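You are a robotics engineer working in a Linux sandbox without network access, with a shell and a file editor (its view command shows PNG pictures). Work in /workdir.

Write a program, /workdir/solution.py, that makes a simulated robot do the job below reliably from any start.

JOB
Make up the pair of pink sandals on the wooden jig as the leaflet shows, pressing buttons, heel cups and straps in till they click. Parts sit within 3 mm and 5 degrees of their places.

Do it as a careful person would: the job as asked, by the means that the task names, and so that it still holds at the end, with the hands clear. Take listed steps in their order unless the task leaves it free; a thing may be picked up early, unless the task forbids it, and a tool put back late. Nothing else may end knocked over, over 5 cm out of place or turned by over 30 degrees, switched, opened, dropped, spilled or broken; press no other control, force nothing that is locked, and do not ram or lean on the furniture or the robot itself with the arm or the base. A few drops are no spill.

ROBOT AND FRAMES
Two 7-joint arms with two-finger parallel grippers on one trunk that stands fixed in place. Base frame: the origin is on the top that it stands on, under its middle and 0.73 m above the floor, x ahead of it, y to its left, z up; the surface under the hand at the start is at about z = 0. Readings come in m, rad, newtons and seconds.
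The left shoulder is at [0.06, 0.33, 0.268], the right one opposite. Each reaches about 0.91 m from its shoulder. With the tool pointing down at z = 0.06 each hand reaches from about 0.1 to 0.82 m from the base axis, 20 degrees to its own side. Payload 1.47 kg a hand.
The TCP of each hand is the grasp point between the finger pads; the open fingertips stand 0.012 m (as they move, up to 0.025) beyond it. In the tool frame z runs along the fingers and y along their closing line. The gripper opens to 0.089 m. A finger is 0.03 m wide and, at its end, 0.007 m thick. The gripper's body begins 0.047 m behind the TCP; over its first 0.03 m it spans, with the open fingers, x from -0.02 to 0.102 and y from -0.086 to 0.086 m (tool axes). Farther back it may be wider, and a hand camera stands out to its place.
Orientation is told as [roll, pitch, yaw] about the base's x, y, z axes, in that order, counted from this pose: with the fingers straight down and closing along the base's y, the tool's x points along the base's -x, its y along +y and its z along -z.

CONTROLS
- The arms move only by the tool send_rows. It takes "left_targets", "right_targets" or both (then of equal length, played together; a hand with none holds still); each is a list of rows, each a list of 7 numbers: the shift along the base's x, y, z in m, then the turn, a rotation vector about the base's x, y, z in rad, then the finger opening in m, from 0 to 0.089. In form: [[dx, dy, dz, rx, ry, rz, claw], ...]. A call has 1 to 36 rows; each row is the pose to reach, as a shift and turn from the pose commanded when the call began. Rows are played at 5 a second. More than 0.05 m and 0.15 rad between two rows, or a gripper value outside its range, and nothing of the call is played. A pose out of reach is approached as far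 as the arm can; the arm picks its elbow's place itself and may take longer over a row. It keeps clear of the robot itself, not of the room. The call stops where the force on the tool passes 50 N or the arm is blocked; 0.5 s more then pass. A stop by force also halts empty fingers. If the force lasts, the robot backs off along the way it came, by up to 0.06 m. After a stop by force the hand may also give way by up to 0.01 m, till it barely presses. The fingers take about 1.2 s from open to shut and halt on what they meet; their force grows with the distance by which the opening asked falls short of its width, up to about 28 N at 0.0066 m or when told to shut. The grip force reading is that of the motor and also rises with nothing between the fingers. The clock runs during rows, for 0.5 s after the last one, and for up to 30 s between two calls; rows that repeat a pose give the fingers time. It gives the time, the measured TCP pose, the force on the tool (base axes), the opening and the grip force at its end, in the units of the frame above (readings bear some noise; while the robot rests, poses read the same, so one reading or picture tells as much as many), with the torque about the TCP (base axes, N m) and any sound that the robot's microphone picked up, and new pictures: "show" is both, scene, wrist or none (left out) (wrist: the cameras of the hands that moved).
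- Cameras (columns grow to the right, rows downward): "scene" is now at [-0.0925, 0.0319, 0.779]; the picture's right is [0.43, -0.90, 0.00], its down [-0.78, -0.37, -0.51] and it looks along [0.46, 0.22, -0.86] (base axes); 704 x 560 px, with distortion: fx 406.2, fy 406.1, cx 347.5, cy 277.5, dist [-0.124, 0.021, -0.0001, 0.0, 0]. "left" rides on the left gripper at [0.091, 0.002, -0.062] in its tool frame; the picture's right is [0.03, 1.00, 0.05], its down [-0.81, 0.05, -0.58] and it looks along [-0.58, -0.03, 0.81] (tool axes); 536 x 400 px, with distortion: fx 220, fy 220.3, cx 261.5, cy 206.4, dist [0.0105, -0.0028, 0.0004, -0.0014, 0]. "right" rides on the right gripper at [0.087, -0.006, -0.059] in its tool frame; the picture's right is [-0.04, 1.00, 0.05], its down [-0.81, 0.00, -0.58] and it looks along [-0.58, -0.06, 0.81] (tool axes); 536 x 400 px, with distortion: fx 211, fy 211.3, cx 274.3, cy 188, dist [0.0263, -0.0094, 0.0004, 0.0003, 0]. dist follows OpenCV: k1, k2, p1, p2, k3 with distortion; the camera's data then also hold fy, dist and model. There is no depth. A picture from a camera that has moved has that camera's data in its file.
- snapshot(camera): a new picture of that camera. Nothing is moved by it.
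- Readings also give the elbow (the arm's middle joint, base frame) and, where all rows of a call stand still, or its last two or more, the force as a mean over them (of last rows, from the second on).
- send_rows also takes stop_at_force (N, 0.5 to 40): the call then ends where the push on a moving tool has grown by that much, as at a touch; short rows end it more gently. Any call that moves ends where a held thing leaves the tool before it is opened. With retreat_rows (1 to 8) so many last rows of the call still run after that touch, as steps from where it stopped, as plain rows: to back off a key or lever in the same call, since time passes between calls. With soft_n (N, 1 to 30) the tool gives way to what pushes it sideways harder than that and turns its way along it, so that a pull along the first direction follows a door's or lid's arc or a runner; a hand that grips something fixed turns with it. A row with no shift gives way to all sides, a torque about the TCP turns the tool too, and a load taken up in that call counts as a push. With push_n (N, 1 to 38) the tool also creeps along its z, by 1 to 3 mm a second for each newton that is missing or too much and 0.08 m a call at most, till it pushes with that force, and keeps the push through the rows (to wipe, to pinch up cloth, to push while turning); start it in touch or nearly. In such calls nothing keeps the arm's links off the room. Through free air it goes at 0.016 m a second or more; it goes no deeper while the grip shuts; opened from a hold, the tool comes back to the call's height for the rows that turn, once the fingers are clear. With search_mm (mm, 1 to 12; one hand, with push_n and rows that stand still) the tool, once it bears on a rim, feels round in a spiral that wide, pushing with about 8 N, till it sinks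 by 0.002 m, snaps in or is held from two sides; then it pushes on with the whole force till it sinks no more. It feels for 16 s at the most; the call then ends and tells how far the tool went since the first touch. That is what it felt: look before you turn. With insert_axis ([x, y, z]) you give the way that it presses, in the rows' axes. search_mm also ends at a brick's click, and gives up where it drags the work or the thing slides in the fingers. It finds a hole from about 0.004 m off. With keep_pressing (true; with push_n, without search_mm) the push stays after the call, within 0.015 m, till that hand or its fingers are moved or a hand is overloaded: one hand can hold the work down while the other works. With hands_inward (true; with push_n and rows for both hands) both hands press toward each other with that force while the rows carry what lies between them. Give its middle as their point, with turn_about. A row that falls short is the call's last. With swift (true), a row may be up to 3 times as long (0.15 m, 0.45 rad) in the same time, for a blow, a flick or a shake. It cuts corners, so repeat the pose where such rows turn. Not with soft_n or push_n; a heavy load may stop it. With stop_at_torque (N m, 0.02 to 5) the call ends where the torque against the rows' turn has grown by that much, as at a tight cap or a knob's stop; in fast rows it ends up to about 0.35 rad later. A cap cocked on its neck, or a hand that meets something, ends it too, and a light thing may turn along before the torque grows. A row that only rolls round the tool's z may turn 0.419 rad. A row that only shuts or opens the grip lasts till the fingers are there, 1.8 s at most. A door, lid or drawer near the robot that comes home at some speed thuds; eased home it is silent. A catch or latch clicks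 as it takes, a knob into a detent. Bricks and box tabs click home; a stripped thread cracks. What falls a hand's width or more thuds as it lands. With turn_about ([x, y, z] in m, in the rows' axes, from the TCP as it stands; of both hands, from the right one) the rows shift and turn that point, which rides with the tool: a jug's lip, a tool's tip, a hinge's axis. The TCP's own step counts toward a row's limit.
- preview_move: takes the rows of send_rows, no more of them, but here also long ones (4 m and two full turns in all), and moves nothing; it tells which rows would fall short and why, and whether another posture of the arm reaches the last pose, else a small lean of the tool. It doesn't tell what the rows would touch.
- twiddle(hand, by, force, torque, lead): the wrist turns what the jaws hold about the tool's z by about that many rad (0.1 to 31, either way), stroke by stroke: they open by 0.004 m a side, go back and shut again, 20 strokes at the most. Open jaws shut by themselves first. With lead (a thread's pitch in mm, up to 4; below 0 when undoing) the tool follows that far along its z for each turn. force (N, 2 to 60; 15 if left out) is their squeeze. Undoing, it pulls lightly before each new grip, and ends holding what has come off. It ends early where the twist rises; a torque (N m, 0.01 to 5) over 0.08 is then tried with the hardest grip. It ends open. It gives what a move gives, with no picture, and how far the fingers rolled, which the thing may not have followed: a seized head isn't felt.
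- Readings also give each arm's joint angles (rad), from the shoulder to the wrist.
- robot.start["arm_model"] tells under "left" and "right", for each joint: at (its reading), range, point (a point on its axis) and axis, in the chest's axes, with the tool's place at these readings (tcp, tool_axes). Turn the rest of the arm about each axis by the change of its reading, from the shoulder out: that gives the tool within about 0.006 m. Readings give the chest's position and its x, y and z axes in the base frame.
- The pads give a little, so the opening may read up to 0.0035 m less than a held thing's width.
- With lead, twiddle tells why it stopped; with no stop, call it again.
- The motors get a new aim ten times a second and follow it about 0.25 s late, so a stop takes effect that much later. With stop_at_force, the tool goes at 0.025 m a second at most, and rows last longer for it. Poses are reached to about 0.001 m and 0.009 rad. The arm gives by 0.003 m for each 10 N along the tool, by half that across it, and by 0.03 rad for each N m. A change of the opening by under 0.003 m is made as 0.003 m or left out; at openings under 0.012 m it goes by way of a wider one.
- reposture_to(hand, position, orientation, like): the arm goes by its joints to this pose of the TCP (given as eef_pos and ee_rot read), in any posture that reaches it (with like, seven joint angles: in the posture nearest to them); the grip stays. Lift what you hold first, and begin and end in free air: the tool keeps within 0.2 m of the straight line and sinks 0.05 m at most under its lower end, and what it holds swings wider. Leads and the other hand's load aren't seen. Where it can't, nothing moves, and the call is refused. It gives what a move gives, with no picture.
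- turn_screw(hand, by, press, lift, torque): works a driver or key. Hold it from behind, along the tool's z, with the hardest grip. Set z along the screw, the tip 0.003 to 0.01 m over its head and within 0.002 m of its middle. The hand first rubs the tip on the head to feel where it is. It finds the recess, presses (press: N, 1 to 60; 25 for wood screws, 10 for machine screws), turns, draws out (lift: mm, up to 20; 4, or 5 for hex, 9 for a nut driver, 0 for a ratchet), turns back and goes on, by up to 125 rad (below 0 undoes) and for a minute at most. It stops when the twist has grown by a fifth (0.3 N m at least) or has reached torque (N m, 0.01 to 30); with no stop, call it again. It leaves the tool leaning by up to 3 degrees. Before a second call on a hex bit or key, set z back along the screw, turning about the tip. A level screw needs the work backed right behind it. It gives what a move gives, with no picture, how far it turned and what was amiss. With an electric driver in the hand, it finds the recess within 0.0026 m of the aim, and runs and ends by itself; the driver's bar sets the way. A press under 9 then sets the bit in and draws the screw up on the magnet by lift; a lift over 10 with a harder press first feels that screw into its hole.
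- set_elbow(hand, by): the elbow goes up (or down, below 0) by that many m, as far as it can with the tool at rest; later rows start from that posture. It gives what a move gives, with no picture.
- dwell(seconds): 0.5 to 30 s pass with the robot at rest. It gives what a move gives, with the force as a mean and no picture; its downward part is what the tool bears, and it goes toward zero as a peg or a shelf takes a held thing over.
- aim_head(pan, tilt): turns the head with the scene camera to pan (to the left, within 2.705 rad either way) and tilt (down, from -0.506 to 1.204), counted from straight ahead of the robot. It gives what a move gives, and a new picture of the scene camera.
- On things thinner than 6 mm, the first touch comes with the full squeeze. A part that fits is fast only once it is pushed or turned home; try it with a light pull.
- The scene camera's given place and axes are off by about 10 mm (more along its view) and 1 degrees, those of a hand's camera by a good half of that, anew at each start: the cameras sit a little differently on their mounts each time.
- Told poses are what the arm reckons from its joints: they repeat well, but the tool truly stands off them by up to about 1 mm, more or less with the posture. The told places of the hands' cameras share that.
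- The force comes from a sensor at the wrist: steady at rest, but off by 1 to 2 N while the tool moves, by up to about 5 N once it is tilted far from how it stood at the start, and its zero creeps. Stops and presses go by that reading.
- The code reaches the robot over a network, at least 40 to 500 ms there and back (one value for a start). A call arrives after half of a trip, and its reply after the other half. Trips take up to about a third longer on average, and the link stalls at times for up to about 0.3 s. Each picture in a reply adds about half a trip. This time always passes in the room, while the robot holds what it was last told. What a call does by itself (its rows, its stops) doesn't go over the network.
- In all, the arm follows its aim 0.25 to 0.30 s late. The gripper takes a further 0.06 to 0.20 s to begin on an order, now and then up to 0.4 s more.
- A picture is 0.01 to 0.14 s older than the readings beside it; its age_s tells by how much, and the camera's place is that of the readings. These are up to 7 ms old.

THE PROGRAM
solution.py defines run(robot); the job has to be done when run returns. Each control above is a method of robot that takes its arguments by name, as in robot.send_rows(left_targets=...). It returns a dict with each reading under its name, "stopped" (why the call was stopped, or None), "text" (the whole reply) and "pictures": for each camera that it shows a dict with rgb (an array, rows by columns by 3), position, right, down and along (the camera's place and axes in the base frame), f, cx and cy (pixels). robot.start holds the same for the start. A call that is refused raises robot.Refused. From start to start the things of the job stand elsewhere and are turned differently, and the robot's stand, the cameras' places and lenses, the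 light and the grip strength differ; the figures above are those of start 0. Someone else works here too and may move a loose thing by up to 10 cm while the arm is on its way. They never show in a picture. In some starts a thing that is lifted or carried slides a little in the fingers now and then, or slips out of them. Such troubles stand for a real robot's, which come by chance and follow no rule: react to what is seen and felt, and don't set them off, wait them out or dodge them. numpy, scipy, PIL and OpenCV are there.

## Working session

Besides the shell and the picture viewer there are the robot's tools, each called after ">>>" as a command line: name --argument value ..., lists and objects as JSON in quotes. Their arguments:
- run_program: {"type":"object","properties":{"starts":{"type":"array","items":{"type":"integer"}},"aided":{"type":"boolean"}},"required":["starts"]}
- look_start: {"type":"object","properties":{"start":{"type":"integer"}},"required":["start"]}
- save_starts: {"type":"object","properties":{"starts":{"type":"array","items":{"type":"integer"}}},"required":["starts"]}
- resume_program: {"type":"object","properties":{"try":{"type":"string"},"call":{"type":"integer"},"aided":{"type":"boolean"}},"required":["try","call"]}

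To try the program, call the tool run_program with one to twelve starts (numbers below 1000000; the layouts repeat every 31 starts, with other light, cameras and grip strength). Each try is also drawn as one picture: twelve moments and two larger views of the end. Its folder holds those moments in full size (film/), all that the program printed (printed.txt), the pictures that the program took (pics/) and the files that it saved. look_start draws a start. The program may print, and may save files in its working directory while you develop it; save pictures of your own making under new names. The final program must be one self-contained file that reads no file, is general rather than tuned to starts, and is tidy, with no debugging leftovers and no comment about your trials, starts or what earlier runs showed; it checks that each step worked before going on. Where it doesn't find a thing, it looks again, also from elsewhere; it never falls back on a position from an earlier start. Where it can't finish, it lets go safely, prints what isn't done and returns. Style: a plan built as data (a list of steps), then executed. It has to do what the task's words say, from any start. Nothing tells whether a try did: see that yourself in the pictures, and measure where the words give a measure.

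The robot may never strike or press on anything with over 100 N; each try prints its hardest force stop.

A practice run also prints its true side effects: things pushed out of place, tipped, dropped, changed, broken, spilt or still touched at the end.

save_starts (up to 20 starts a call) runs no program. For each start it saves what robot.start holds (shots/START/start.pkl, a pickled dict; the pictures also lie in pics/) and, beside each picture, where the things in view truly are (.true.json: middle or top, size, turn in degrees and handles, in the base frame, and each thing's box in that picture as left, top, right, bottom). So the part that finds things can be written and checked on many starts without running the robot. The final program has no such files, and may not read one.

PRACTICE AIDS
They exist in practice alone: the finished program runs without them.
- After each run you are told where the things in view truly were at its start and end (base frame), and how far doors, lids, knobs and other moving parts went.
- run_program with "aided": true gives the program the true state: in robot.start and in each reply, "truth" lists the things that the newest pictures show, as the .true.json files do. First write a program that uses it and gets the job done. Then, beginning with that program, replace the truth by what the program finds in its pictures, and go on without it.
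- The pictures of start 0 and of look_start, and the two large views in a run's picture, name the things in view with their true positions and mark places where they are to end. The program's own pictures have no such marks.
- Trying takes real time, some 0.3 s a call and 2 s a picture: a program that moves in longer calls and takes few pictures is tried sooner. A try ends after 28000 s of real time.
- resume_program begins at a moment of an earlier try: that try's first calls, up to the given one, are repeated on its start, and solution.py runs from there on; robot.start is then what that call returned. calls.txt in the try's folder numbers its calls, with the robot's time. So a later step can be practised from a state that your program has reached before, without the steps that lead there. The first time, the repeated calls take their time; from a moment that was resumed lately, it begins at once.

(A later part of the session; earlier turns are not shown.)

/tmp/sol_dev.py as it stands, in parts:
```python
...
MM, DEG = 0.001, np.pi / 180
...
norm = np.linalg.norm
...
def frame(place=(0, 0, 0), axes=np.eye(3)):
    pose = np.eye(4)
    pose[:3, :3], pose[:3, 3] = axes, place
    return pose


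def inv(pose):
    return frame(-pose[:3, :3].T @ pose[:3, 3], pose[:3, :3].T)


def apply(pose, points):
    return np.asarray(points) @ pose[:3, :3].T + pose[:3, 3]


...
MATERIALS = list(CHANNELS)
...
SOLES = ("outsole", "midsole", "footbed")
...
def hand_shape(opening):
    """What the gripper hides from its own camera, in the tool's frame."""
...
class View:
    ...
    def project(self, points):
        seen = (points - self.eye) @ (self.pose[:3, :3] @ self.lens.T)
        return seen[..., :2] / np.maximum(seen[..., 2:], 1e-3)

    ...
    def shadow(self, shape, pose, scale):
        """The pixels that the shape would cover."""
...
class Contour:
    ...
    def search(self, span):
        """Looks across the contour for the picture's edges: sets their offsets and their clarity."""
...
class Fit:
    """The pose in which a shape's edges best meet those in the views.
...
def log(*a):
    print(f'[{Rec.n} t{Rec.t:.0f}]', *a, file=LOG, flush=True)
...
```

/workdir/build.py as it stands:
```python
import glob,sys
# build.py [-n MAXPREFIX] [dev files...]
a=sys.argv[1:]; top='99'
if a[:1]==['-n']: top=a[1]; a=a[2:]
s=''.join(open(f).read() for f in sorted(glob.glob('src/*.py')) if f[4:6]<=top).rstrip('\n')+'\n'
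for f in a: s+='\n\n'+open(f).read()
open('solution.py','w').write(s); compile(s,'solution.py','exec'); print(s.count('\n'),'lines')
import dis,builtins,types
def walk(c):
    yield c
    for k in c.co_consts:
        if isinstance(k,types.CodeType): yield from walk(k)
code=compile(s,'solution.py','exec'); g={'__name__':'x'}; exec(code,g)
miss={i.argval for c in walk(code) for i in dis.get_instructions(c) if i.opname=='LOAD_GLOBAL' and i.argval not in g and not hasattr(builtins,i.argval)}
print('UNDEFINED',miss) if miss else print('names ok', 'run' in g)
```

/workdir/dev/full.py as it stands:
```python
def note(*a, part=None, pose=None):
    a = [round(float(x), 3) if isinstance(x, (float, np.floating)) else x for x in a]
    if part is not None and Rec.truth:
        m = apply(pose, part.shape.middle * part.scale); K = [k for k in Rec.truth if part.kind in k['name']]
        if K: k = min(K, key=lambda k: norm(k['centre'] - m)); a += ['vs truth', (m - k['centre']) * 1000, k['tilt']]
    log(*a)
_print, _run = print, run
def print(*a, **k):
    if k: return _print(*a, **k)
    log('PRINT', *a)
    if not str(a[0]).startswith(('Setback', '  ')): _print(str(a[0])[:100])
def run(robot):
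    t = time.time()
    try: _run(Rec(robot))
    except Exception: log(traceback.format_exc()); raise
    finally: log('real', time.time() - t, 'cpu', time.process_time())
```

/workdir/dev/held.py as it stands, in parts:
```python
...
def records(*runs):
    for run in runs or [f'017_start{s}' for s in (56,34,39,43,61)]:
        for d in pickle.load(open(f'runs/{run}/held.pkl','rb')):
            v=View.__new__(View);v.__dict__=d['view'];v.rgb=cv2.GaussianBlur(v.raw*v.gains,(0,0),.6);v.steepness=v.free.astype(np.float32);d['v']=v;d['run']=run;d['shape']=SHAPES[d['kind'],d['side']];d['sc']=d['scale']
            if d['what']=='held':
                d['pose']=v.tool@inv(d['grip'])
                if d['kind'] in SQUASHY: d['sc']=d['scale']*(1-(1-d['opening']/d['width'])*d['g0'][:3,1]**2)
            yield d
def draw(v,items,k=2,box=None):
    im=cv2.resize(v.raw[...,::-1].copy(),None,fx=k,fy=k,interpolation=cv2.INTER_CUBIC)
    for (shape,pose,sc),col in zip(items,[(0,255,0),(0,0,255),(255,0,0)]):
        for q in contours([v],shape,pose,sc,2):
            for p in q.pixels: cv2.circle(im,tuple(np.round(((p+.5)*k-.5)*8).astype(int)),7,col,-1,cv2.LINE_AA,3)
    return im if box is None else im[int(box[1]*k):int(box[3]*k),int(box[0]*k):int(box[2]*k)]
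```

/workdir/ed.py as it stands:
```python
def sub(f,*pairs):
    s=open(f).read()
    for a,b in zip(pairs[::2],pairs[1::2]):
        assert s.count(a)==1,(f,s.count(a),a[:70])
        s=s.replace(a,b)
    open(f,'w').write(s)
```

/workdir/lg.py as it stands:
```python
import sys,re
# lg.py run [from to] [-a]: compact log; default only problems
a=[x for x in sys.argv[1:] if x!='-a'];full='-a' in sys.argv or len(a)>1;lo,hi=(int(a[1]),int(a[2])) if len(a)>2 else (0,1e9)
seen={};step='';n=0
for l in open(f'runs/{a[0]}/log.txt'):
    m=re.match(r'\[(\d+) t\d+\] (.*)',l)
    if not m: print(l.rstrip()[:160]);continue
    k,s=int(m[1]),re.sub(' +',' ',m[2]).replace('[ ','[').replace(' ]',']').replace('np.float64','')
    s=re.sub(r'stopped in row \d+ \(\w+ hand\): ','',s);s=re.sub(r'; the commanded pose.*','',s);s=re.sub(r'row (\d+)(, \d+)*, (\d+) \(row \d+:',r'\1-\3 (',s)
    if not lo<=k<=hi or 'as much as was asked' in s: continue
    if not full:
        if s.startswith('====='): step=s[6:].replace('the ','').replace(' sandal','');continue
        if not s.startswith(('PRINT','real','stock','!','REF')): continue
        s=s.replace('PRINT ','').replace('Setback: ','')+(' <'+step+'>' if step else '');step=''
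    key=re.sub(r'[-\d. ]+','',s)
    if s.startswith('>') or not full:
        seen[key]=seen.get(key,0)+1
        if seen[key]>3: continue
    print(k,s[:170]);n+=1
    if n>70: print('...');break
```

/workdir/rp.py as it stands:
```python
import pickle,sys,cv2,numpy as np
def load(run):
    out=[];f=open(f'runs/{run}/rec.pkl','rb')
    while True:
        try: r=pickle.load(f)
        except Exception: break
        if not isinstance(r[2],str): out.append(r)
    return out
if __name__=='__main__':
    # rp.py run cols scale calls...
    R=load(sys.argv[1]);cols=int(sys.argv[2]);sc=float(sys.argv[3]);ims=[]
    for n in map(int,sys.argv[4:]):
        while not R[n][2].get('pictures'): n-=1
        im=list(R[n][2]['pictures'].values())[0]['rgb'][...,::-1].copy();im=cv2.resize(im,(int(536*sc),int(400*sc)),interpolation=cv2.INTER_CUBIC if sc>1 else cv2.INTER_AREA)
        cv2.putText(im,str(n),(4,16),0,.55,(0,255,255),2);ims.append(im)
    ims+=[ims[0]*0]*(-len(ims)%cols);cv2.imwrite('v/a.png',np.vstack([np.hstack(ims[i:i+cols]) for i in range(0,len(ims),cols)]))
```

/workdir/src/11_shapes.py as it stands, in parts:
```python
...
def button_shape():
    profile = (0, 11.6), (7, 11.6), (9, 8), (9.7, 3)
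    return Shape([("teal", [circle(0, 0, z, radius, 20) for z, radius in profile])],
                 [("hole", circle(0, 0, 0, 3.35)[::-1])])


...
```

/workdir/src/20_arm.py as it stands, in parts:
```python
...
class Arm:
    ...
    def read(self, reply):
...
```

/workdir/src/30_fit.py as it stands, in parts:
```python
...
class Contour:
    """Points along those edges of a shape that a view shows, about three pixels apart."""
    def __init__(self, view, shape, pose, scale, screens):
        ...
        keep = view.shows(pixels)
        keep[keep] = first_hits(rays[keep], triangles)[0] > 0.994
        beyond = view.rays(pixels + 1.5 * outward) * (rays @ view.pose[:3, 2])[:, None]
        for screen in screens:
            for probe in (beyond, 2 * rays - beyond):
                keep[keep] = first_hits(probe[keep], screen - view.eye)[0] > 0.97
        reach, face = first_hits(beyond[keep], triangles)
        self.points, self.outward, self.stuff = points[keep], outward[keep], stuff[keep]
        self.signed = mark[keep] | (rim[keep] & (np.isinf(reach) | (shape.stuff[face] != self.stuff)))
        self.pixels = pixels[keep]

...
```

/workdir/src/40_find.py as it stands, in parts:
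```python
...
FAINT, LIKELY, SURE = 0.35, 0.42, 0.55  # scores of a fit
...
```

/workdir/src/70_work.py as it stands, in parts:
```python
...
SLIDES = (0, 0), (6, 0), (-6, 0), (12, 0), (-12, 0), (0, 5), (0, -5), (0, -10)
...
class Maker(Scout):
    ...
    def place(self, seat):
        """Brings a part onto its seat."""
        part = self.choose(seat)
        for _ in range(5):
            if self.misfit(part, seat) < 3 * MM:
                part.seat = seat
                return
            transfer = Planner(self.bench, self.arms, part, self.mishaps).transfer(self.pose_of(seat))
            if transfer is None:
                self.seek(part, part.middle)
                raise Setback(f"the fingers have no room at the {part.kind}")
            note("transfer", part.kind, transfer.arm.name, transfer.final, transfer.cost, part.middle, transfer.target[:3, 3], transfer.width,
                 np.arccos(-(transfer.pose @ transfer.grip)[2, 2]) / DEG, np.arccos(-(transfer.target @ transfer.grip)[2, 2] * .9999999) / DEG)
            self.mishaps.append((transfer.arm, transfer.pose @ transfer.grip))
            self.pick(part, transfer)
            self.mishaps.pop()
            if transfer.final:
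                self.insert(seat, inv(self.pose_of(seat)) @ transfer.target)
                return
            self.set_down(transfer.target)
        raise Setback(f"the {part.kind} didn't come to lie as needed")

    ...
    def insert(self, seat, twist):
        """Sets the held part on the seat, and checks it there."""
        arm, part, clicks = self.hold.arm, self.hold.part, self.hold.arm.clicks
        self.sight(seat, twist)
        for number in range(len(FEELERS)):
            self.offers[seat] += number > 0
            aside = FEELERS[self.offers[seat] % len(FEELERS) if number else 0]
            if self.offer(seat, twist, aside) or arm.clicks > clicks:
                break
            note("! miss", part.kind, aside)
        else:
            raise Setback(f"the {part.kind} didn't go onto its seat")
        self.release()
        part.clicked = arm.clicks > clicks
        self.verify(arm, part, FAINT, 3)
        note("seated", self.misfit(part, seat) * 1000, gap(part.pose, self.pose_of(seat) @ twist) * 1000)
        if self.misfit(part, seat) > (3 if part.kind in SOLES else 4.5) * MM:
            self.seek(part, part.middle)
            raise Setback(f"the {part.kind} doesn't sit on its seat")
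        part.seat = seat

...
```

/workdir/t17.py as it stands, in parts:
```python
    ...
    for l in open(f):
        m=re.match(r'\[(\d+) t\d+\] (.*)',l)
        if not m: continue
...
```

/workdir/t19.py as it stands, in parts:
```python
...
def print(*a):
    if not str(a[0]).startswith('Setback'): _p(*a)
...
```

```bash
cd /workdir && cat > st.py <<'E'
import re,glob,sys
# st.py GLOB: which feeler succeeded
for f in sorted(glob.glob(f'runs/{sys.argv[1]}/log.txt')):
    out=[];miss=[];last=None
    for l in open(f):
        m=re.match(r'\[(\d+) t\d+\] (.*)',l)
        if not m: continue
        s=m[2]
        if s.startswith('transfer'): arm=re.search('left|right',s)[0][0];miss=[]
        if s.startswith('push'): last=s
        if s.startswith('! miss'): miss.append(s.split('(')[1][:-1].replace(' ',''));kind=s.split()[2]
        if (s.startswith('seated') or "didn't go" in s) and miss: out.append(f"{m[1]} {kind} {arm} [{' '.join(miss)}]"+('' if s[0]=='s' else ' FAIL'))
    print(f.split('/')[1][9:],'; '.join(out))
E
python st.py '024*'; cat dev/held.py; cat t9.py t10.py | head -50
```

```text
100 264 footbed l [0,0]
120 273 footbed l [0,0 1.2,0 -1.2,0 0,1.2 0,-1.2 2.5,0 -2.5,0] FAIL; 368 footbed l [0,0 0,0 1.2,0]; 616 button l [0,0 1.2,0 -1.2,0]
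93 288 footbed l [0,0 1.2,0]
94 491 button l [0,0 1.2,0]; 582 button r [0,0 1.2,0 -1.2,0 0,1.2]
95 
97 287 footbed l [0,0 1.2,0]; 471 button r [0,0 1.2,0]
98 500 button r [0,0 1.2,0]; 917 buckle l [0,0 1.2,0]
99 265 footbed l [0,0 1.2,0]; 544 button l [0,0 1.2,0]
exec(open('dev/replay.py').read())
def note(*a,**k): pass
def records(*runs):
    for run in runs or [f'017_start{s}' for s in (56,34,39,43,61)]:
        for d in pickle.load(open(f'runs/{run}/held.pkl','rb')):
            v=View.__new__(View);v.__dict__=d['view'];v.rgb=cv2.GaussianBlur(v.raw*v.gains,(0,0),.6);v.steepness=v.free.astype(np.float32);d['v']=v;d['run']=run;d['shape']=SHAPES[d['kind'],d['side']];d['sc']=d['scale']
            if d['what']=='held':
                d['pose']=v.tool@inv(d['grip'])
                if d['kind'] in SQUASHY: d['sc']=d['scale']*(1-(1-d['opening']/d['width'])*d['g0'][:3,1]**2)
            yield d
def draw(v,items,k=2,box=None):
    im=cv2.resize(v.raw[...,::-1].copy(),None,fx=k,fy=k,interpolation=cv2.INTER_CUBIC)
    for (shape,pose,sc),col in zip(items,[(0,255,0),(0,0,255),(255,0,0)]):
        for q in contours([v],shape,pose,sc,2):
            for p in q.pixels: cv2.circle(im,tuple(np.round(((p+.5)*k-.5)*8).astype(int)),7,col,-1,cv2.LINE_AA,3)
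    return im if box is None else im[int(box[1]*k):int(box[3]*k),int(box[0]*k):int(box[2]*k)]
exec(open('dev/again.py').read())
import copy,io,contextlib
# collects in-hand views + seat data
name,upto=sys.argv[1],int(sys.argv[2]);D=[]
def slim(view): return dict(raw=view.raw,gains=view.arm.gains,free=view.free,lens=view.lens,pose=view.pose,tool=view.tool,eye=view.eye)
def hook(F):
    m=Hold.measure;c=Bench.confirm
    def m2(self,view):
        if not hasattr(self,'g0'): self.g0=self.grip
        d=dict(what='held',n=F.n,view=slim(view),kind=self.part.kind,side=self.part.side,scale=self.part.scale,g0=self.g0,opening=self.arm.opening,width=self.width,truth=F.truth,arm=self.arm.name);D.append(d)
        try: m(self,view)
        finally: d['grip']=self.grip
    def c2(self,views,part,*a):
        d=dict(what='confirm',n=F.n,view=slim(views[0]),kind=part.kind,side=part.side,scale=part.scale,before=part.pose,truth=F.truth,others=[(p.kind,p.side,p.pose) for p in self.parts if p is not part and norm(p.middle-part.middle)<.15]);D.append(d)
        r=c(self,views,part,*a);d['pose']=part.pose;return r
    Hold.measure=m2;Bench.confirm=c2
with contextlib.redirect_stdout(io.StringIO()): mk,F=again(name,hook,upto)
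print(name,F.n,len(D));pickle.dump(D,open(f'runs/{name}/held.pkl','wb'))
exec(open('dev/held.py').read())
for d in records():
    if d['what']!='held': continue
    v,sh,sc=d['v'],d['shape'],d['sc'];spin=.02*(d['kind']!='button');P=v.tool@inv(d['g0']);A=v.tool[:3,:3]
    t=Fit([v],sh,P,sc,(.0007,.001,.0004,.01,.004,spin,0),axes=A)
    F=[Fit([v],sh,v.tool@frame(np.array(s)*MM)@inv(d['g0']),sc,(.003,.001,.002,.02,.08,spin,0),axes=A) for s in ((0,0,0),(6,0,0),(-6,0,0),(0,0,6),(0,0,-5),(0,0,-10),(12,0,0),(-12,0,0))]
    b=max(F,key=lambda f:f.score);px=np.median(norm(v.project(apply(b.pose,sh.skin*sc))-v.project(apply(t.pose,sh.skin*sc)),axis=1))
    if b.score-t.score>.1 or t.score<.4:
        m=apply(b.pose,sh.middle*sc);k=min([k for k in d['truth'] if d['kind'] in k['name']] or [dict(centre=m*0)],key=lambda k:norm(k['centre']-m));m0=apply(P,sh.middle*sc)
        e=lambda p:((p-m0)@A*1000)[[0,2]].round(1)
        print(d['run'][-2:],d['n'],d['kind'][:4],'%.2f %.2f %.1fpx'%(t.score,b.score,px),'st',e(apply(t.pose,sh.middle*sc)),'sl',e(m),'%.0f'%(gap(inv(v.tool)@b.pose,inv(d['g0']))[4]*1000),'true',e(np.array(k['centre'])))
```

```bash
cd /workdir && ( (for s in 93 94 95 97; do OMP_NUM_THREADS=1 python t9.py 024_start$s 1100; done) & (for s in 98 99 100; do OMP_NUM_THREADS=1 python t9.py 024_start$s 1100; done; OMP_NUM_THREADS=1 python t9.py 024_start120 960); wait ) 2>&1 | tail -8
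cat > t23.py <<'E'
exec(open('dev/held.py').read())
from collections import defaultdict
E=defaultdict(list)
for d in records(*[f'024_start{s}' for s in (93,94,95,97,98,99,100,120)]):
    if d['kind']=='jig': continue
    m=apply(d['pose'],d['shape'].middle*d['scale']);K=[k for k in d['truth'] if d['kind'] in k['name']]
    if not K: continue
    e=min([m-k['centre'] for k in K],key=norm)*1000
    if norm(e)<6 and d['v'].tool[2,2]<-.98: E[d['kind'],d['what'],bool(m[2]>.02)].append(np.r_[e,(e@d['v'].tool[:3,:3])[:2],d['v'].tool[0,0]])
for k in sorted(E): a=np.array(E[k]);print(k,len(a),a.mean(0),a.std(0)[:5])
E
OMP_NUM_THREADS=1 python t23.py
```

```text
024_start93 799 150
024_start98 1027 175
024_start94 1075 177
024_start99 1019 184
024_start95 803 145
024_start100 856 158
024_start97 849 161
024_start120 960 182Traceback (most recent call last):
  File "/workdir/t23.py", line 4, in <module>
    for d in records(*[f'024_start{s}' for s in (93,94,95,97,98,99,100,120)]):
             ~~~~~~~^^^^^^^^^^^^^^^^^^^^^^^^^^^^^^^^^^^^^^^^^^^^^^^^^^^^^^^^^
  File "<string>", line 9, in records
NameError: name 'SQUASHY' is not defined
```

```bash
cd /workdir && sed -i 's/SQUASHY/SQUEEZES/' dev/held.py && OMP_NUM_THREADS=1 python t23.py
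```

```text
('buckle strap', 'confirm', False) 15 [-0.05  0.08 -0.28  0.1   0.04 -0.07] [0.55 0.43 0.61 0.57 0.39]
('buckle strap', 'confirm', True) 27 [-0.11  0.15 -0.11  0.06 -0.16  0.64] [0.45 0.36 0.56 0.47 0.34]
('buckle strap', 'held', True) 59 [-0.02  0.16 -0.34 -0.03 -0.1   0.53] [0.5  0.48 0.46 0.57 0.4 ]
('button', 'confirm', False) 43 [-0.21  0.32  0.91 -0.43 -0.13  0.23] [0.68 0.61 2.02 0.79 0.38]
('button', 'confirm', True) 32 [-0.01  0.11  0.13 -0.22 -0.05  0.02] [0.63 0.5  0.65 0.63 0.46]
('button', 'held', True) 113 [-0.07  0.09  0.02 -0.43 -0.1   0.02] [0.54 0.62 0.65 0.6  0.38]
('flower strap', 'confirm', False) 22 [-0.25  0.08 -0.05 -0.21 -0.15  0.26] [0.51 0.43 0.5  0.6  0.27]
('flower strap', 'confirm', True) 19 [ 0.03  0.06  0.34  0.03 -0.09  0.73] [0.42 0.4  0.45 0.42 0.39]
('flower strap', 'held', True) 55 [-0.05  0.14  0.05  0.07 -0.09  0.61] [0.52 0.41 0.48 0.54 0.38]
('footbed', 'confirm', False) 19 [ 0.18  0.02  0.19  0.34 -0.09  0.47] [0.47 0.46 0.39 0.38 0.45]
('footbed', 'confirm', True) 197 [-0.05  0.01  0.14  0.21 -0.07  0.18] [0.5  0.43 0.4  0.49 0.39]
('footbed', 'held', True) 139 [-0.03  0.05 -0.03  0.   -0.07  0.79] [0.36 0.36 0.56 0.36 0.36]
('heel cup', 'confirm', False) 13 [-0.1   0.05  0.38  0.04 -0.08  0.01] [0.53 0.48 0.46 0.6  0.4 ]
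('heel cup', 'confirm', True) 25 [-0.11 -0.05  0.68  0.16 -0.06 -0.75] [0.57 0.35 0.61 0.53 0.37]
('heel cup', 'held', True) 56 [ 0.51  0.06 -0.7  -0.78 -0.05 -0.58] [1.21 0.63 1.61 1.13 0.47]
('midsole', 'confirm', False) 18 [-0.04  0.07 -0.18  0.    0.01  0.06] [0.4  0.45 0.42 0.39 0.46]
('midsole', 'confirm', True) 13 [-0.11  0.1  -0.61 -0.29 -0.04  0.53] [0.49 0.32 0.37 0.43 0.31]
('midsole', 'held', False) 2 [-0.27  0.33 -0.49  0.14  0.05  0.01] [0.11 0.09 0.21 0.32 0.27]
('midsole', 'held', True) 79 [-0.09  0.15 -0.36 -0.04 -0.13  0.43] [0.44 0.39 0.51 0.44 0.4 ]
('outsole', 'confirm', False) 18 [ 0.39 -0.13  0.14  0.34  0.04  0.35] [0.6  0.4  0.52 0.65 0.41]
('outsole', 'confirm', True) 50 [ 0.02  0.05  0.3   0.1  -0.11  0.59] [0.59 0.48 0.77 0.58 0.47]
('outsole', 'held', True) 82 [ 0.15  0.08  0.06  0.1  -0.07  0.51] [0.39 0.46 0.8  0.4  0.46]
```

```bash
cd /workdir && cat > t24.py <<'E'
exec(open('dev/held.py').read())
ims=[]
for d in records(*[f'024_start{s}' for s in (94,95,98,100)]):
    if d['what']=='held' and d['kind']=='heel cup' and (d['run'][9:],d['n']) in (('94',703),('95',430),('98',694),('100',516)):
        v,sh,sc=d['v'],d['shape'],d['sc'];P=v.tool@inv(d['g0'])
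        t=Fit([v],sh,P,sc,(.0007,.001,.0004,.01,.015,.02,0),axes=v.tool[:3,:3]);u=v.project(apply(P,sh.middle*sc)).round()
        box=(u[0]-65,u[1]-65,u[0]+65,u[1]+65);ims.append(draw(v,[(sh,t.pose,sc),(sh,d['pose'],sc)],4,box))
cv2.imwrite('v/a.png',np.vstack([np.hstack(ims[:2]),np.hstack(ims[2:])]))
E
OMP_NUM_THREADS=1 python t24.py
```

```text
(no output)
```

View /workdir/v/a.png

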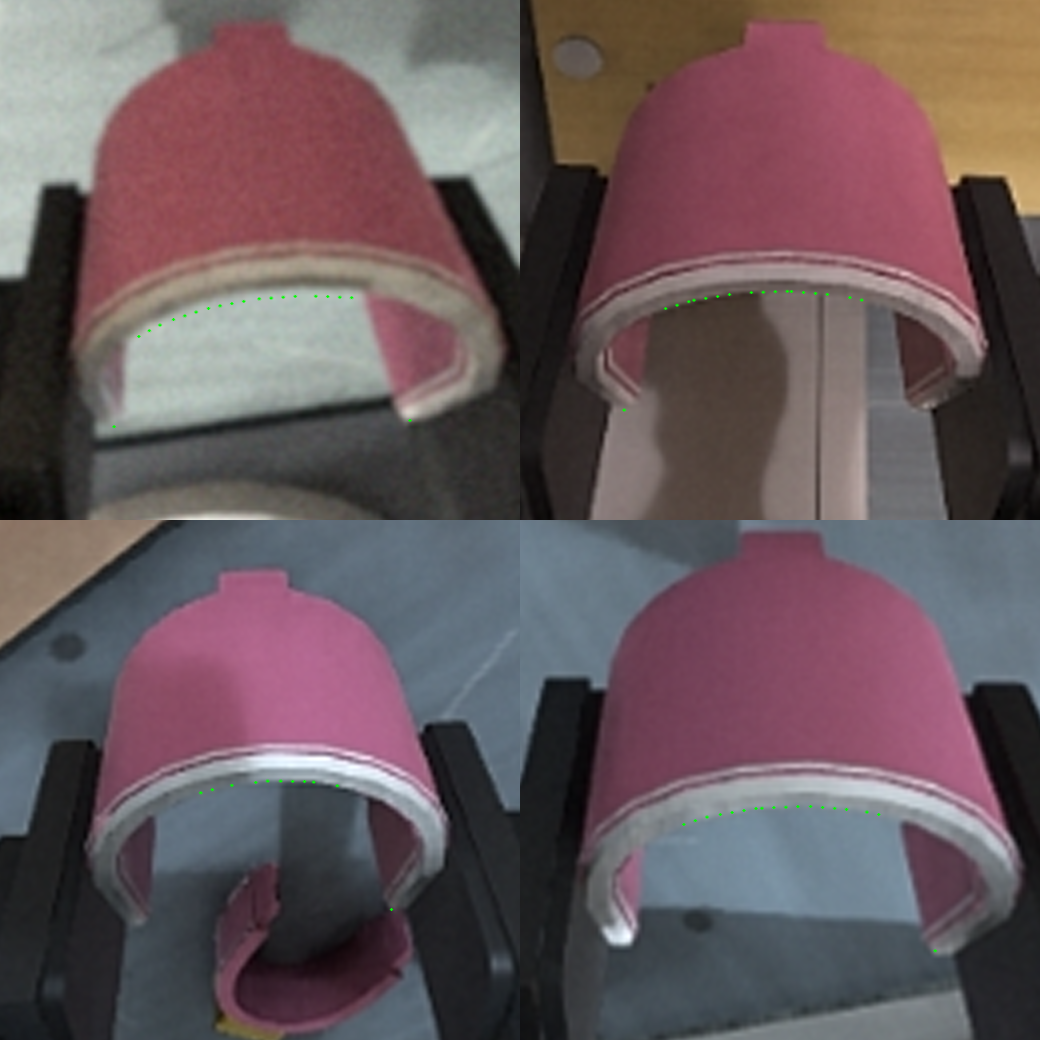

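```bash
cd /workdir && python - <<'E'
from ed import sub
sub('dev/held.py',"                d['pose']=v.tool@inv(d['grip'])\n","                d['pose']=v.tool@inv(d['grip']);v.free=cv2.erode((v.shadow(hand_shape(d['opening']),v.tool,1)==0).astype(np.uint8),np.ones((5,5)),borderValue=0)\n")
sub('t24.py',"np.vstack([np.hstack(ims[:2]),np.hstack(ims[2:])])","np.hstack(ims[1:3])")
E
OMP_NUM_THREADS=1 python t24.py
```

```text
(no output)
```

View /workdir/v/a.png

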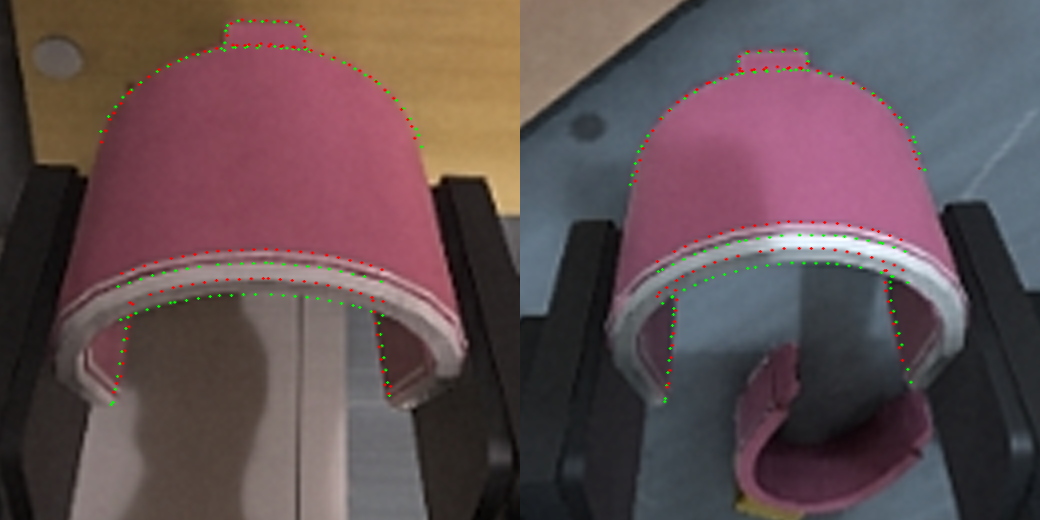

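```bash
cd /workdir && cat > t25.py <<'E'
exec(open('dev/held.py').read())
from collections import defaultdict
mode=sys.argv[1];E=defaultdict(list);ev=[]
if 'w' in mode:
    I=Contour.__init__
    def i2(s,*a): 
        I(s,*a)
    src=open('src/30_fit.py').read().replace("self.signed = mark[keep] | (rim[keep] & (","self.signed = mark[keep] | (rim[keep] & (self.stuff != MATERIALS.index('white')) & (");exec(src)
for i,d in enumerate(records(*[f'024_start{s}' for s in (93,94,95,97,98,99,100,120)])):
    if d['what']!='held' or (d['kind'] in SOLES and i%3): continue
    v,sh,sc=d['v'],d['shape'],d['sc'];spin=.02*(d['kind']!='button');P=v.tool@inv(d['g0']);A=v.tool[:3,:3];scr=()
    K=[k for k in d['truth'] if d['kind'] in k['name']]
    if not K: continue
    if 's' in mode:
        h=hand_shape(d['opening']);scr=[apply(v.tool,h.points)[h.faces]];v.free=np.ones_like(v.free)
    t=Fit([v],sh,P,sc,(.0007,.001,.0004,.01,.015,spin,0),axes=A,screens=scr)
    b=max([Fit([v],sh,v.tool@frame((x*MM,0,z*MM))@inv(d['g0']),sc,(.003,.001,.002,.02,.08,spin,0),axes=A,screens=scr) for x,z in SLIDES],key=lambda f:f.score)
    px=np.median(norm(v.project(apply(b.pose,sh.skin*sc))-v.project(apply(t.pose,sh.skin*sc)),axis=1))
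    e=lambda f:min([apply(f.pose,sh.middle*d['scale'])-k['centre'] for k in K],key=norm)@A*1000
    if norm(e(t))>15: continue
    sl=b.score>max(t.score+.12,FAINT) and px>2
    E[d['kind']].append(np.r_[t.score,b.score,sl,e(t)[[0,2]],e(b)[[0,2]],e(b if sl else t)[[0,2]]])
    if sl: ev.append(f"{d['run'][9:]}:{d['n']}{d['kind'][:3]} {norm(e(t)):.1f}>{norm(e(b)):.1f}")
print(mode)
for k in E: a=np.array(E[k]);print(k[:5],len(a),a[:,:3].mean(0),'bias',a[:,3:7].mean(0),'rms',np.sqrt((a[:,3:]**2).mean(0)))
print(' '.join(ev)[:420])
E
(for m in 0 w; do OMP_NUM_THREADS=1 python t25.py $m; done > /tmp/a.txt 2>&1 & for m in s sw; do OMP_NUM_THREADS=1 python t25.py $m; done > /tmp/b.txt 2>&1; wait); cat /tmp/a.txt /tmp/b.txt
```

```text
0
outso 28 [0.71 0.73 0.04] bias [-0.03  0.1   0.02  0.21] rms [0.43 0.52 0.37 0.56 0.39 0.53]
midso 32 [0.69 0.73 0.06] bias [ 0.   -0.06  0.    0.39] rms [0.63 2.06 0.43 0.62 0.46 0.65]
footb 45 [0.8  0.85 0.09] bias [-0.04  0.12  0.01  0.05] rms [0.42 1.37 0.38 0.54 0.38 0.54]
butto 146 [0.85 0.93 0.  ] bias [-0.36  0.03 -1.17  0.8 ] rms [0.85 0.77 1.78 1.56 0.85 0.77]
heel  61 [0.71 0.76 0.13] bias [-0.26 -0.14 -1.2   1.07] rms [0.56 0.54 1.86 2.1  1.09 1.44]
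buckl 92 [0.7  0.71 0.01] bias [0.19 0.19 0.07 0.26] rms [0.57 0.59 0.79 0.6  0.62 0.58]
flowe 80 [0.58 0.6  0.  ] bias [ 0.16 -0.09  0.26 -0.13] rms [0.6  0.6  0.86 0.78 0.6  0.6 ]
93:123out 1.4>1.1 93:525hee 1.4>2.7 94:439foo 4.5>1.5 94:452foo 3.9>0.7 94:703hee 1.8>5.4 94:894buc 1.3>2.3 95:430hee 0.3>4.9 98:694hee 0.7>4.4 99:177mid 11.0>1.3 99:212mid 3.0>1.0 99:692hee 0.5>4.1 99:695hee 1.0>3.8 100:516hee 0.4>5.0 100:576hee 0.6>5.9 120:267foo 3.4>0.8 120:276foo 5.7>0.4
w
outso 28 [0.71 0.73 0.04] bias [-0.03  0.1   0.02  0.21] rms [0.43 0.52 0.37 0.56 0.39 0.53]
midso 32 [0.69 0.73 0.06] bias [ 0.   -0.06  0.    0.39] rms [0.63 2.06 0.43 0.62 0.46 0.65]
footb 45 [0.8  0.85 0.09] bias [-0.04  0.12  0.01  0.05] rms [0.42 1.37 0.38 0.54 0.38 0.54]
butto 146 [0.85 0.93 0.  ] bias [-0.36  0.03 -1.17  0.8 ] rms [0.85 0.77 1.78 1.56 0.85 0.77]
heel  61 [0.73 0.78 0.1 ] bias [-0.25 -0.22 -0.91  0.98] rms [0.56 0.55 1.51 2.07 0.97 1.3 ]
buckl 92 [0.7  0.71 0.01] bias [0.19 0.19 0.07 0.26] rms [0.57 0.59 0.79 0.6  0.62 0.58]
flowe 80 [0.64 0.67 0.  ] bias [ 0.15 -0.06  0.17  0.04] rms [0.6  0.59 0.82 0.84 0.6  0.59]
93:123out 1.4>1.1 93:525hee 1.1>2.6 94:439foo 4.5>1.5 94:452foo 3.9>0.7 94:703hee 1.8>5.6 94:894buc 1.3>2.3 95:430hee 0.3>4.8 95:433hee 0.8>3.9 98:694hee 0.7>4.1 99:177mid 11.0>1.3 99:212mid 3.0>1.0 100:576hee 0.6>5.9 120:267foo 3.4>0.8 120:276foo 5.7>0.4
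s
outso 28 [0.67 0.7  0.  ] bias [-0.01  0.11  0.02  0.23] rms [0.44 0.52 0.37 0.55 0.44 0.52]
midso 32 [0.7  0.74 0.06] bias [-0.02 -0.03 -0.02  0.4 ] rms [0.66 2.03 0.41 0.62 0.45 0.65]
footb 45 [0.81 0.84 0.07] bias [-0.05  0.18  0.02  0.04] rms [0.42 1.2  0.38 0.55 0.38 0.55]
butto 146 [0.82 0.91 0.  ] bias [-0.37  0.04 -1.73  1.37] rms [0.85 0.76 2.01 1.67 0.85 0.76]
heel  61 [0.67 0.71 0.02] bias [-0.33 -0.   -0.7   0.46] rms [0.62 0.5  1.07 0.98 0.64 0.55]
buckl 92 [0.67 0.68 0.01] bias [0.22 0.18 0.21 0.2 ] rms [0.54 0.56 0.61 0.51 0.57 0.54]
flowe 80 [0.56 0.59 0.  ] bias [ 0.15 -0.08  0.21 -0.06] rms [0.57 0.59 0.69 0.62 0.57 0.59]
93:525hee 0.8>2.3 94:452foo 3.8>0.8 94:894buc 1.3>1.7 99:177mid 11.0>1.3 99:212mid 2.7>1.0 120:267foo 3.2>0.7 120:276foo 5.6>0.4
sw
outso 28 [0.67 0.7  0.  ] bias [-0.01  0.11  0.02  0.23] rms [0.44 0.52 0.37 0.55 0.44 0.52]
midso 32 [0.7  0.74 0.06] bias [-0.02 -0.03 -0.02  0.4 ] rms [0.66 2.03 0.41 0.62 0.45 0.65]
footb 45 [0.81 0.84 0.07] bias [-0.05  0.18  0.02  0.04] rms [0.42 1.2  0.38 0.55 0.38 0.55]
butto 146 [0.82 0.91 0.  ] bias [-0.37  0.04 -1.73  1.37] rms [0.85 0.76 2.01 1.67 0.85 0.76]
heel  61 [0.68 0.72 0.03] bias [-0.29 -0.11 -0.57  0.19] rms [0.6  0.5  1.14 1.12 0.71 0.82]
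buckl 92 [0.67 0.68 0.01] bias [0.22 0.18 0.21 0.2 ] rms [0.54 0.56 0.61 0.51 0.57 0.54]
flowe 80 [0.61 0.64 0.  ] bias [ 0.15 -0.04  0.2   0.06] rms [0.57 0.58 0.59 0.62 0.57 0.58]
93:525hee 0.4>2.5 94:452foo 3.8>0.8 94:894buc 1.3>1.7 99:177mid 11.0>1.3 99:212mid 2.7>1.0 100:576hee 0.7>5.4 120:267foo 3.2>0.7 120:276foo 5.6>0.4
```

```bash
cd /workdir && python - <<'E'
from ed import sub
sub('src/11_shapes.py',"(0, 11.6), (7, 11.6), (9, 8)","(0, 11.4), (7, 11.4), (9, 8)")
E
python build.py dev/rec.py dev/full.py; head -5 dev/replay.py | cut -c1-150; sed "s/if d\['what'\]!='held' or .*: continue/if d['what']!='held' or d['kind']!='button': continue/" t25.py > /tmp/t25b.py; PYTHONPATH=. OMP_NUM_THREADS=1 python /tmp/t25b.py s; python lg.py 024_start99 388 416 | cut -c1-140;  python lg.py 024_start100 297 326 | cut -c1-140; python lg.py 024_start95 545 585 | cut -c1-140
```

```text
1859 lines
names ok True
import pickle,sys,glob,time
from rp import load
for f in sorted(glob.glob('src/*.py')): exec(open(f).read())
np.set_printoptions(suppress=True,precision=2,linewidth=200)
def replay(run,ncal):
388 ===== place the button of the right sandal
388 transfer button right False 3.151 [0.18 0.23 0.] [0.37 0.19 -0.] 0.023 29.619 30.0
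393 confirm button 0.888 35 [-1.55 0.38 -0.06 -0.6 -1.37 0.] vs truth [-1.35 0.1 0.03] 0
397 down [0.03 0.65 0.3 0.73 3.42 3.38] [0.5 0.9 0.4]
399 grip 23.017 14.8 [0.2 0.6 -0.1]
399 PRINT Setback: the fingers didn't close on the button
401 ===== place the button of the right sandal
401 transfer button left False 3.304 [0.18 0.23 0.] [0.41 0.56 -0.] 0.023 29.852 30.0
406 confirm button 0.002 38 [-0.05 -0.02 0. 0. 0. 0.] vs truth [78.61 37.08 0.03] 0
414 PRINT Setback: the button wasn't where it was expected
414 ===== place the button of the right sandal
414 transfer button left False 3.417 [0.1 0.2 0.] [0.41 0.56 -0.] 0.023 29.813 30.0
297  > heard: snap
297 press [0.09 0.2 -0.13] [-0.6 0. 21.3]
298 ===== place the button of the left sandal
298 transfer button left False 2.814 [0.27 0.42 0.] [0.39 0.25 -0.] 0.022 15.007 15.0
301 confirm button 0.903 36 [-0.31 0.61 -0. -0.2 0.41 -0.] vs truth [-1.08 0.33 0.33] 0
305 down [0.35 0.55 -0.28 -1.21 -1.01 -0.15] [-0.2 0. -0.3]
307 grip 21.615 14.1 [-0.3 0.1 -0.4]
307 PRINT Setback: the fingers didn't close on the button
309 ===== place the button of the left sandal
309 transfer button left False 3.112 [0.27 0.43 0.] [0.39 0.25 -0.] 0.022 14.603 15.0
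312 confirm button 0.0 30 [0. 0. 0. 0. 0. 0.] vs truth [10.92 -48.67 0.33] 0
324 PRINT Setback: the button wasn't where it was expected
324 ===== place the button of the left sandal
324 transfer button left True 1.488 [0.26 0.47 0.] [0.43 0.48 0.04] 0.022 0.089 0.12
546 grip 43.918 43.9 [-0.2 -0.6 -0.4]
549 held buckle strap 0.722 0.74 [0.27 -0.16 0.28 1.8 -6.71 -2.52]
552 held buckle strap 0.707 0.702 [0.48 -0.3 0.19 0.28 -10.93 -2.02]
552 confirm footbed 0.911 185 [0.87 -0.44 0.06 -0. -0.01 0.43] vs truth [0.55 -0.29 0.01] 0
554 held buckle strap 0.673 0.696 [0.38 -0.31 0.27 0.01 -9.99 2.76]
554 confirm footbed 0.861 171 [-0.05 -0.14 0.01 -0. -0. 0.93] vs truth [0.5 -0.43 0.01] 0
556 push buckle strap 1.5 1.57 [0.35 0.38 1.57] [0.1 -1. -0.8]
560 confirm buckle strap 0.741 131 [-0.89 -0.35 -0.01 4.26 2.69 0.19] vs truth [-0.24 -0.47 0.63] 0
560 seated 1.699 [-0.58 0.03 1.56 4.22 4.35 -3.98]
560 ===== press the buckle strap of the left sandal
565 press [0.14 0.74 1.64] [-0.6 -0.3 4.7]
566 press [0.34 0.24 1.54] [-0.4 0.4 7.2]
567 press [0.04 -0.36 1.64] [0.5 0.2 10.7]
568 press [-0.16 -0.46 1.54] [0.1 -0.2 15.5]
569  > heard: snap
569 press [-0.36 -0.36 0.54] [1.3 2.3 18.]
570 ===== place the buckle strap of the right sandal
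570 transfer buckle strap right False 3.974 [0.57 -0.29 -0.] [0.22 0.11 -0.] 0.044 60.216 30.0
570 PRINT Setback: a pose is beyond the right arm's reach
570 ===== place the buckle strap of the right sandal
570 transfer buckle strap right False 4.824 [0.57 -0.29 -0.] [0.22 0.11 -0.] 0.044 60.216 30.0
570 PRINT Setback: a pose is beyond the right arm's reach
570 ===== place the buckle strap of the right sandal
570 transfer buckle strap right False 5.475 [0.57 -0.29 -0.] [0.2 0.05 -0.] 0.044 0.351 0.026
573 confirm buckle strap 0.734 149 [0.44 0.1 0.06 1.16 0.56 2.17] vs truth [-0.43 -0.4 0.62] 90
577 down [-0.16 -0.01 -0.23 -2.88 -0.62 -3.7] [-0.2 -0.7 -0.6]
579 grip 43.918 43.9 [-0.1 -0.9 -0.3]
582 held buckle strap 0.784 0.775 [-0.07 -0.07 0.09 0.8 -6.52 1.11]
584  > the held thing left the tool
584 PRINT Setback: the held thing left the toolTraceback (most recent call last):
  File "/tmp/t25b.py", line 1, in <module>
    exec(open('dev/held.py').read())
    ~~~~^^^^^^^^^^^^^^^^^^^^^^^^^^^^
  File "<string>", line 1, in <module>
  File "<string>", line 2, in <module>
  File "/workdir/rp.py", line 1, in <module>
    import pickle,sys,cv2,numpy as np
ModuleNotFoundError: No module named 'cv2'
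```

```bash
cd /workdir && cp /tmp/t25b.py t25b.py; OMP_NUM_THREADS=1 python t25b.py s; python - <<'E'
from rp import load
for run,ns,kind in (('99',(393,406),'button'),('100',(301,312),'button'),('98',(85,540),'button'),('93',(85,500),'heel cup')):
    R=load('024_start'+run)
    for n in ns:
        while R[n][0]!='snapshot': n+=1
        print(run,n,[(k['centre'][:2],k['yaw']) for k in R[n][2]['truth'] if kind in k['name'] and k['centre'][2]<.03])
E
```

```text
s
butto 146 [0.8  0.91 0.  ] bias [-0.27 -0.   -0.51  0.24] rms [0.8  0.76 1.19 1.06 0.8  0.76]

99 393 [([0.161, 0.365], 85.0), ([0.182, 0.233], 69.0)]
99 406 [([0.161, 0.365], 85.0), ([0.102, 0.196], 72.0)]
100 301 [([0.269, 0.425], -91.0), ([0.192, 0.409], -139.0), ([0.196, 0.361], 75.0)]
100 312 [([0.257, 0.474], -88.0), ([0.192, 0.409], -139.0), ([0.196, 0.361], 75.0)]
98 85 [([0.147, 0.116], 88.0), ([0.164, 0.283], -115.0), ([0.185, -0.261], -156.0), ([0.256, -0.046], 108.0)]
98 543 [([0.228, 0.03], 63.0), ([0.256, -0.046], 108.0)]
93 85 [([0.565, 0.539], -10.0), ([0.152, 0.277], 123.0)]
93 500 [([0.206, 0.266], 125.0)]
```

```bash
cd /workdir && python - <<'E'
import re,glob,numpy as np
from collections import defaultdict
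np.set_printoptions(suppress=True,precision=2)
E=defaultdict(list)
for f in sorted(glob.glob('runs/024*/log.txt')):
    first=False
    for l in open(f):
        s=l.split('] ',1)[-1]
        if s.startswith('transfer'): arm=re.search('left|right',s)[0][0];first=True
        if s.startswith('push') and first:
            first=False;g=np.array(s.split('[')[1].split(']')[0].split(),float);E[arm,s.split()[1],bool(g[2]>4)].append(g)
for k in sorted(E): print(k,len(E[k]),np.mean(E[k],0),np.std(E[k],0))
E
```

```text
('l', 'buckle', False) 8 [0.04 0.12 1.73] [0.35 0.44 0.4 ]
('l', 'buckle', True) 5 [ 0.2  -0.06  4.79] [0.33 0.35 0.32]
('l', 'button', False) 21 [0.1  0.03 2.1 ] [0.25 0.39 0.82]
('l', 'button', True) 2 [ 0.4  -0.06  4.26] [0.57 0.27 0.04]
('l', 'flower', False) 10 [0.16 0.02 1.79] [0.27 0.24 0.28]
('l', 'flower', True) 3 [-0.25  0.02  4.73] [0.07 0.47 0.28]
('l', 'footbed', False) 10 [ 0.17 -0.15  1.16] [0.29 0.25 0.48]
('l', 'footbed', True) 7 [ 0.7   0.1  13.97] [0.12 0.24 0.76]
('l', 'heel', False) 12 [ 0.14 -0.08  1.75] [0.32 0.23 0.54]
('l', 'heel', True) 1 [-0.24 -0.25  5.16] [0. 0. 0.]
('l', 'midsole', False) 13 [ 0.27 -0.09  0.24] [0.34 0.23 0.68]
('l', 'outsole', False) 11 [ 0.28 -0.03  1.17] [0.47 0.45 0.48]
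('r', 'buckle', False) 3 [0.15 0.16 1.6 ] [0.2  0.28 0.15]
('r', 'button', False) 7 [-0.02  0.22  2.24] [0.27 0.26 0.88]
('r', 'button', True) 2 [-0.1   0.58  4.85] [0.51 0.23 0.1 ]
('r', 'flower', False) 2 [0.16 0.21 1.96] [0.02 0.1  0.43]
('r', 'footbed', False) 1 [ 0.5  -0.49  2.31] [0. 0. 0.]
('r', 'heel', False) 4 [ 0.17 -0.17  2.21] [0.13 0.25 0.71]
('r', 'heel', True) 1 [-0.19  0.71  4.48] [0. 0. 0.]
('r', 'midsole', False) 2 [ 0.2   0.04 -0.33] [0.09 0.17 0.23]
('r', 'outsole', False) 5 [0.08 0.17 0.18] [0.39 0.19 0.28]
```

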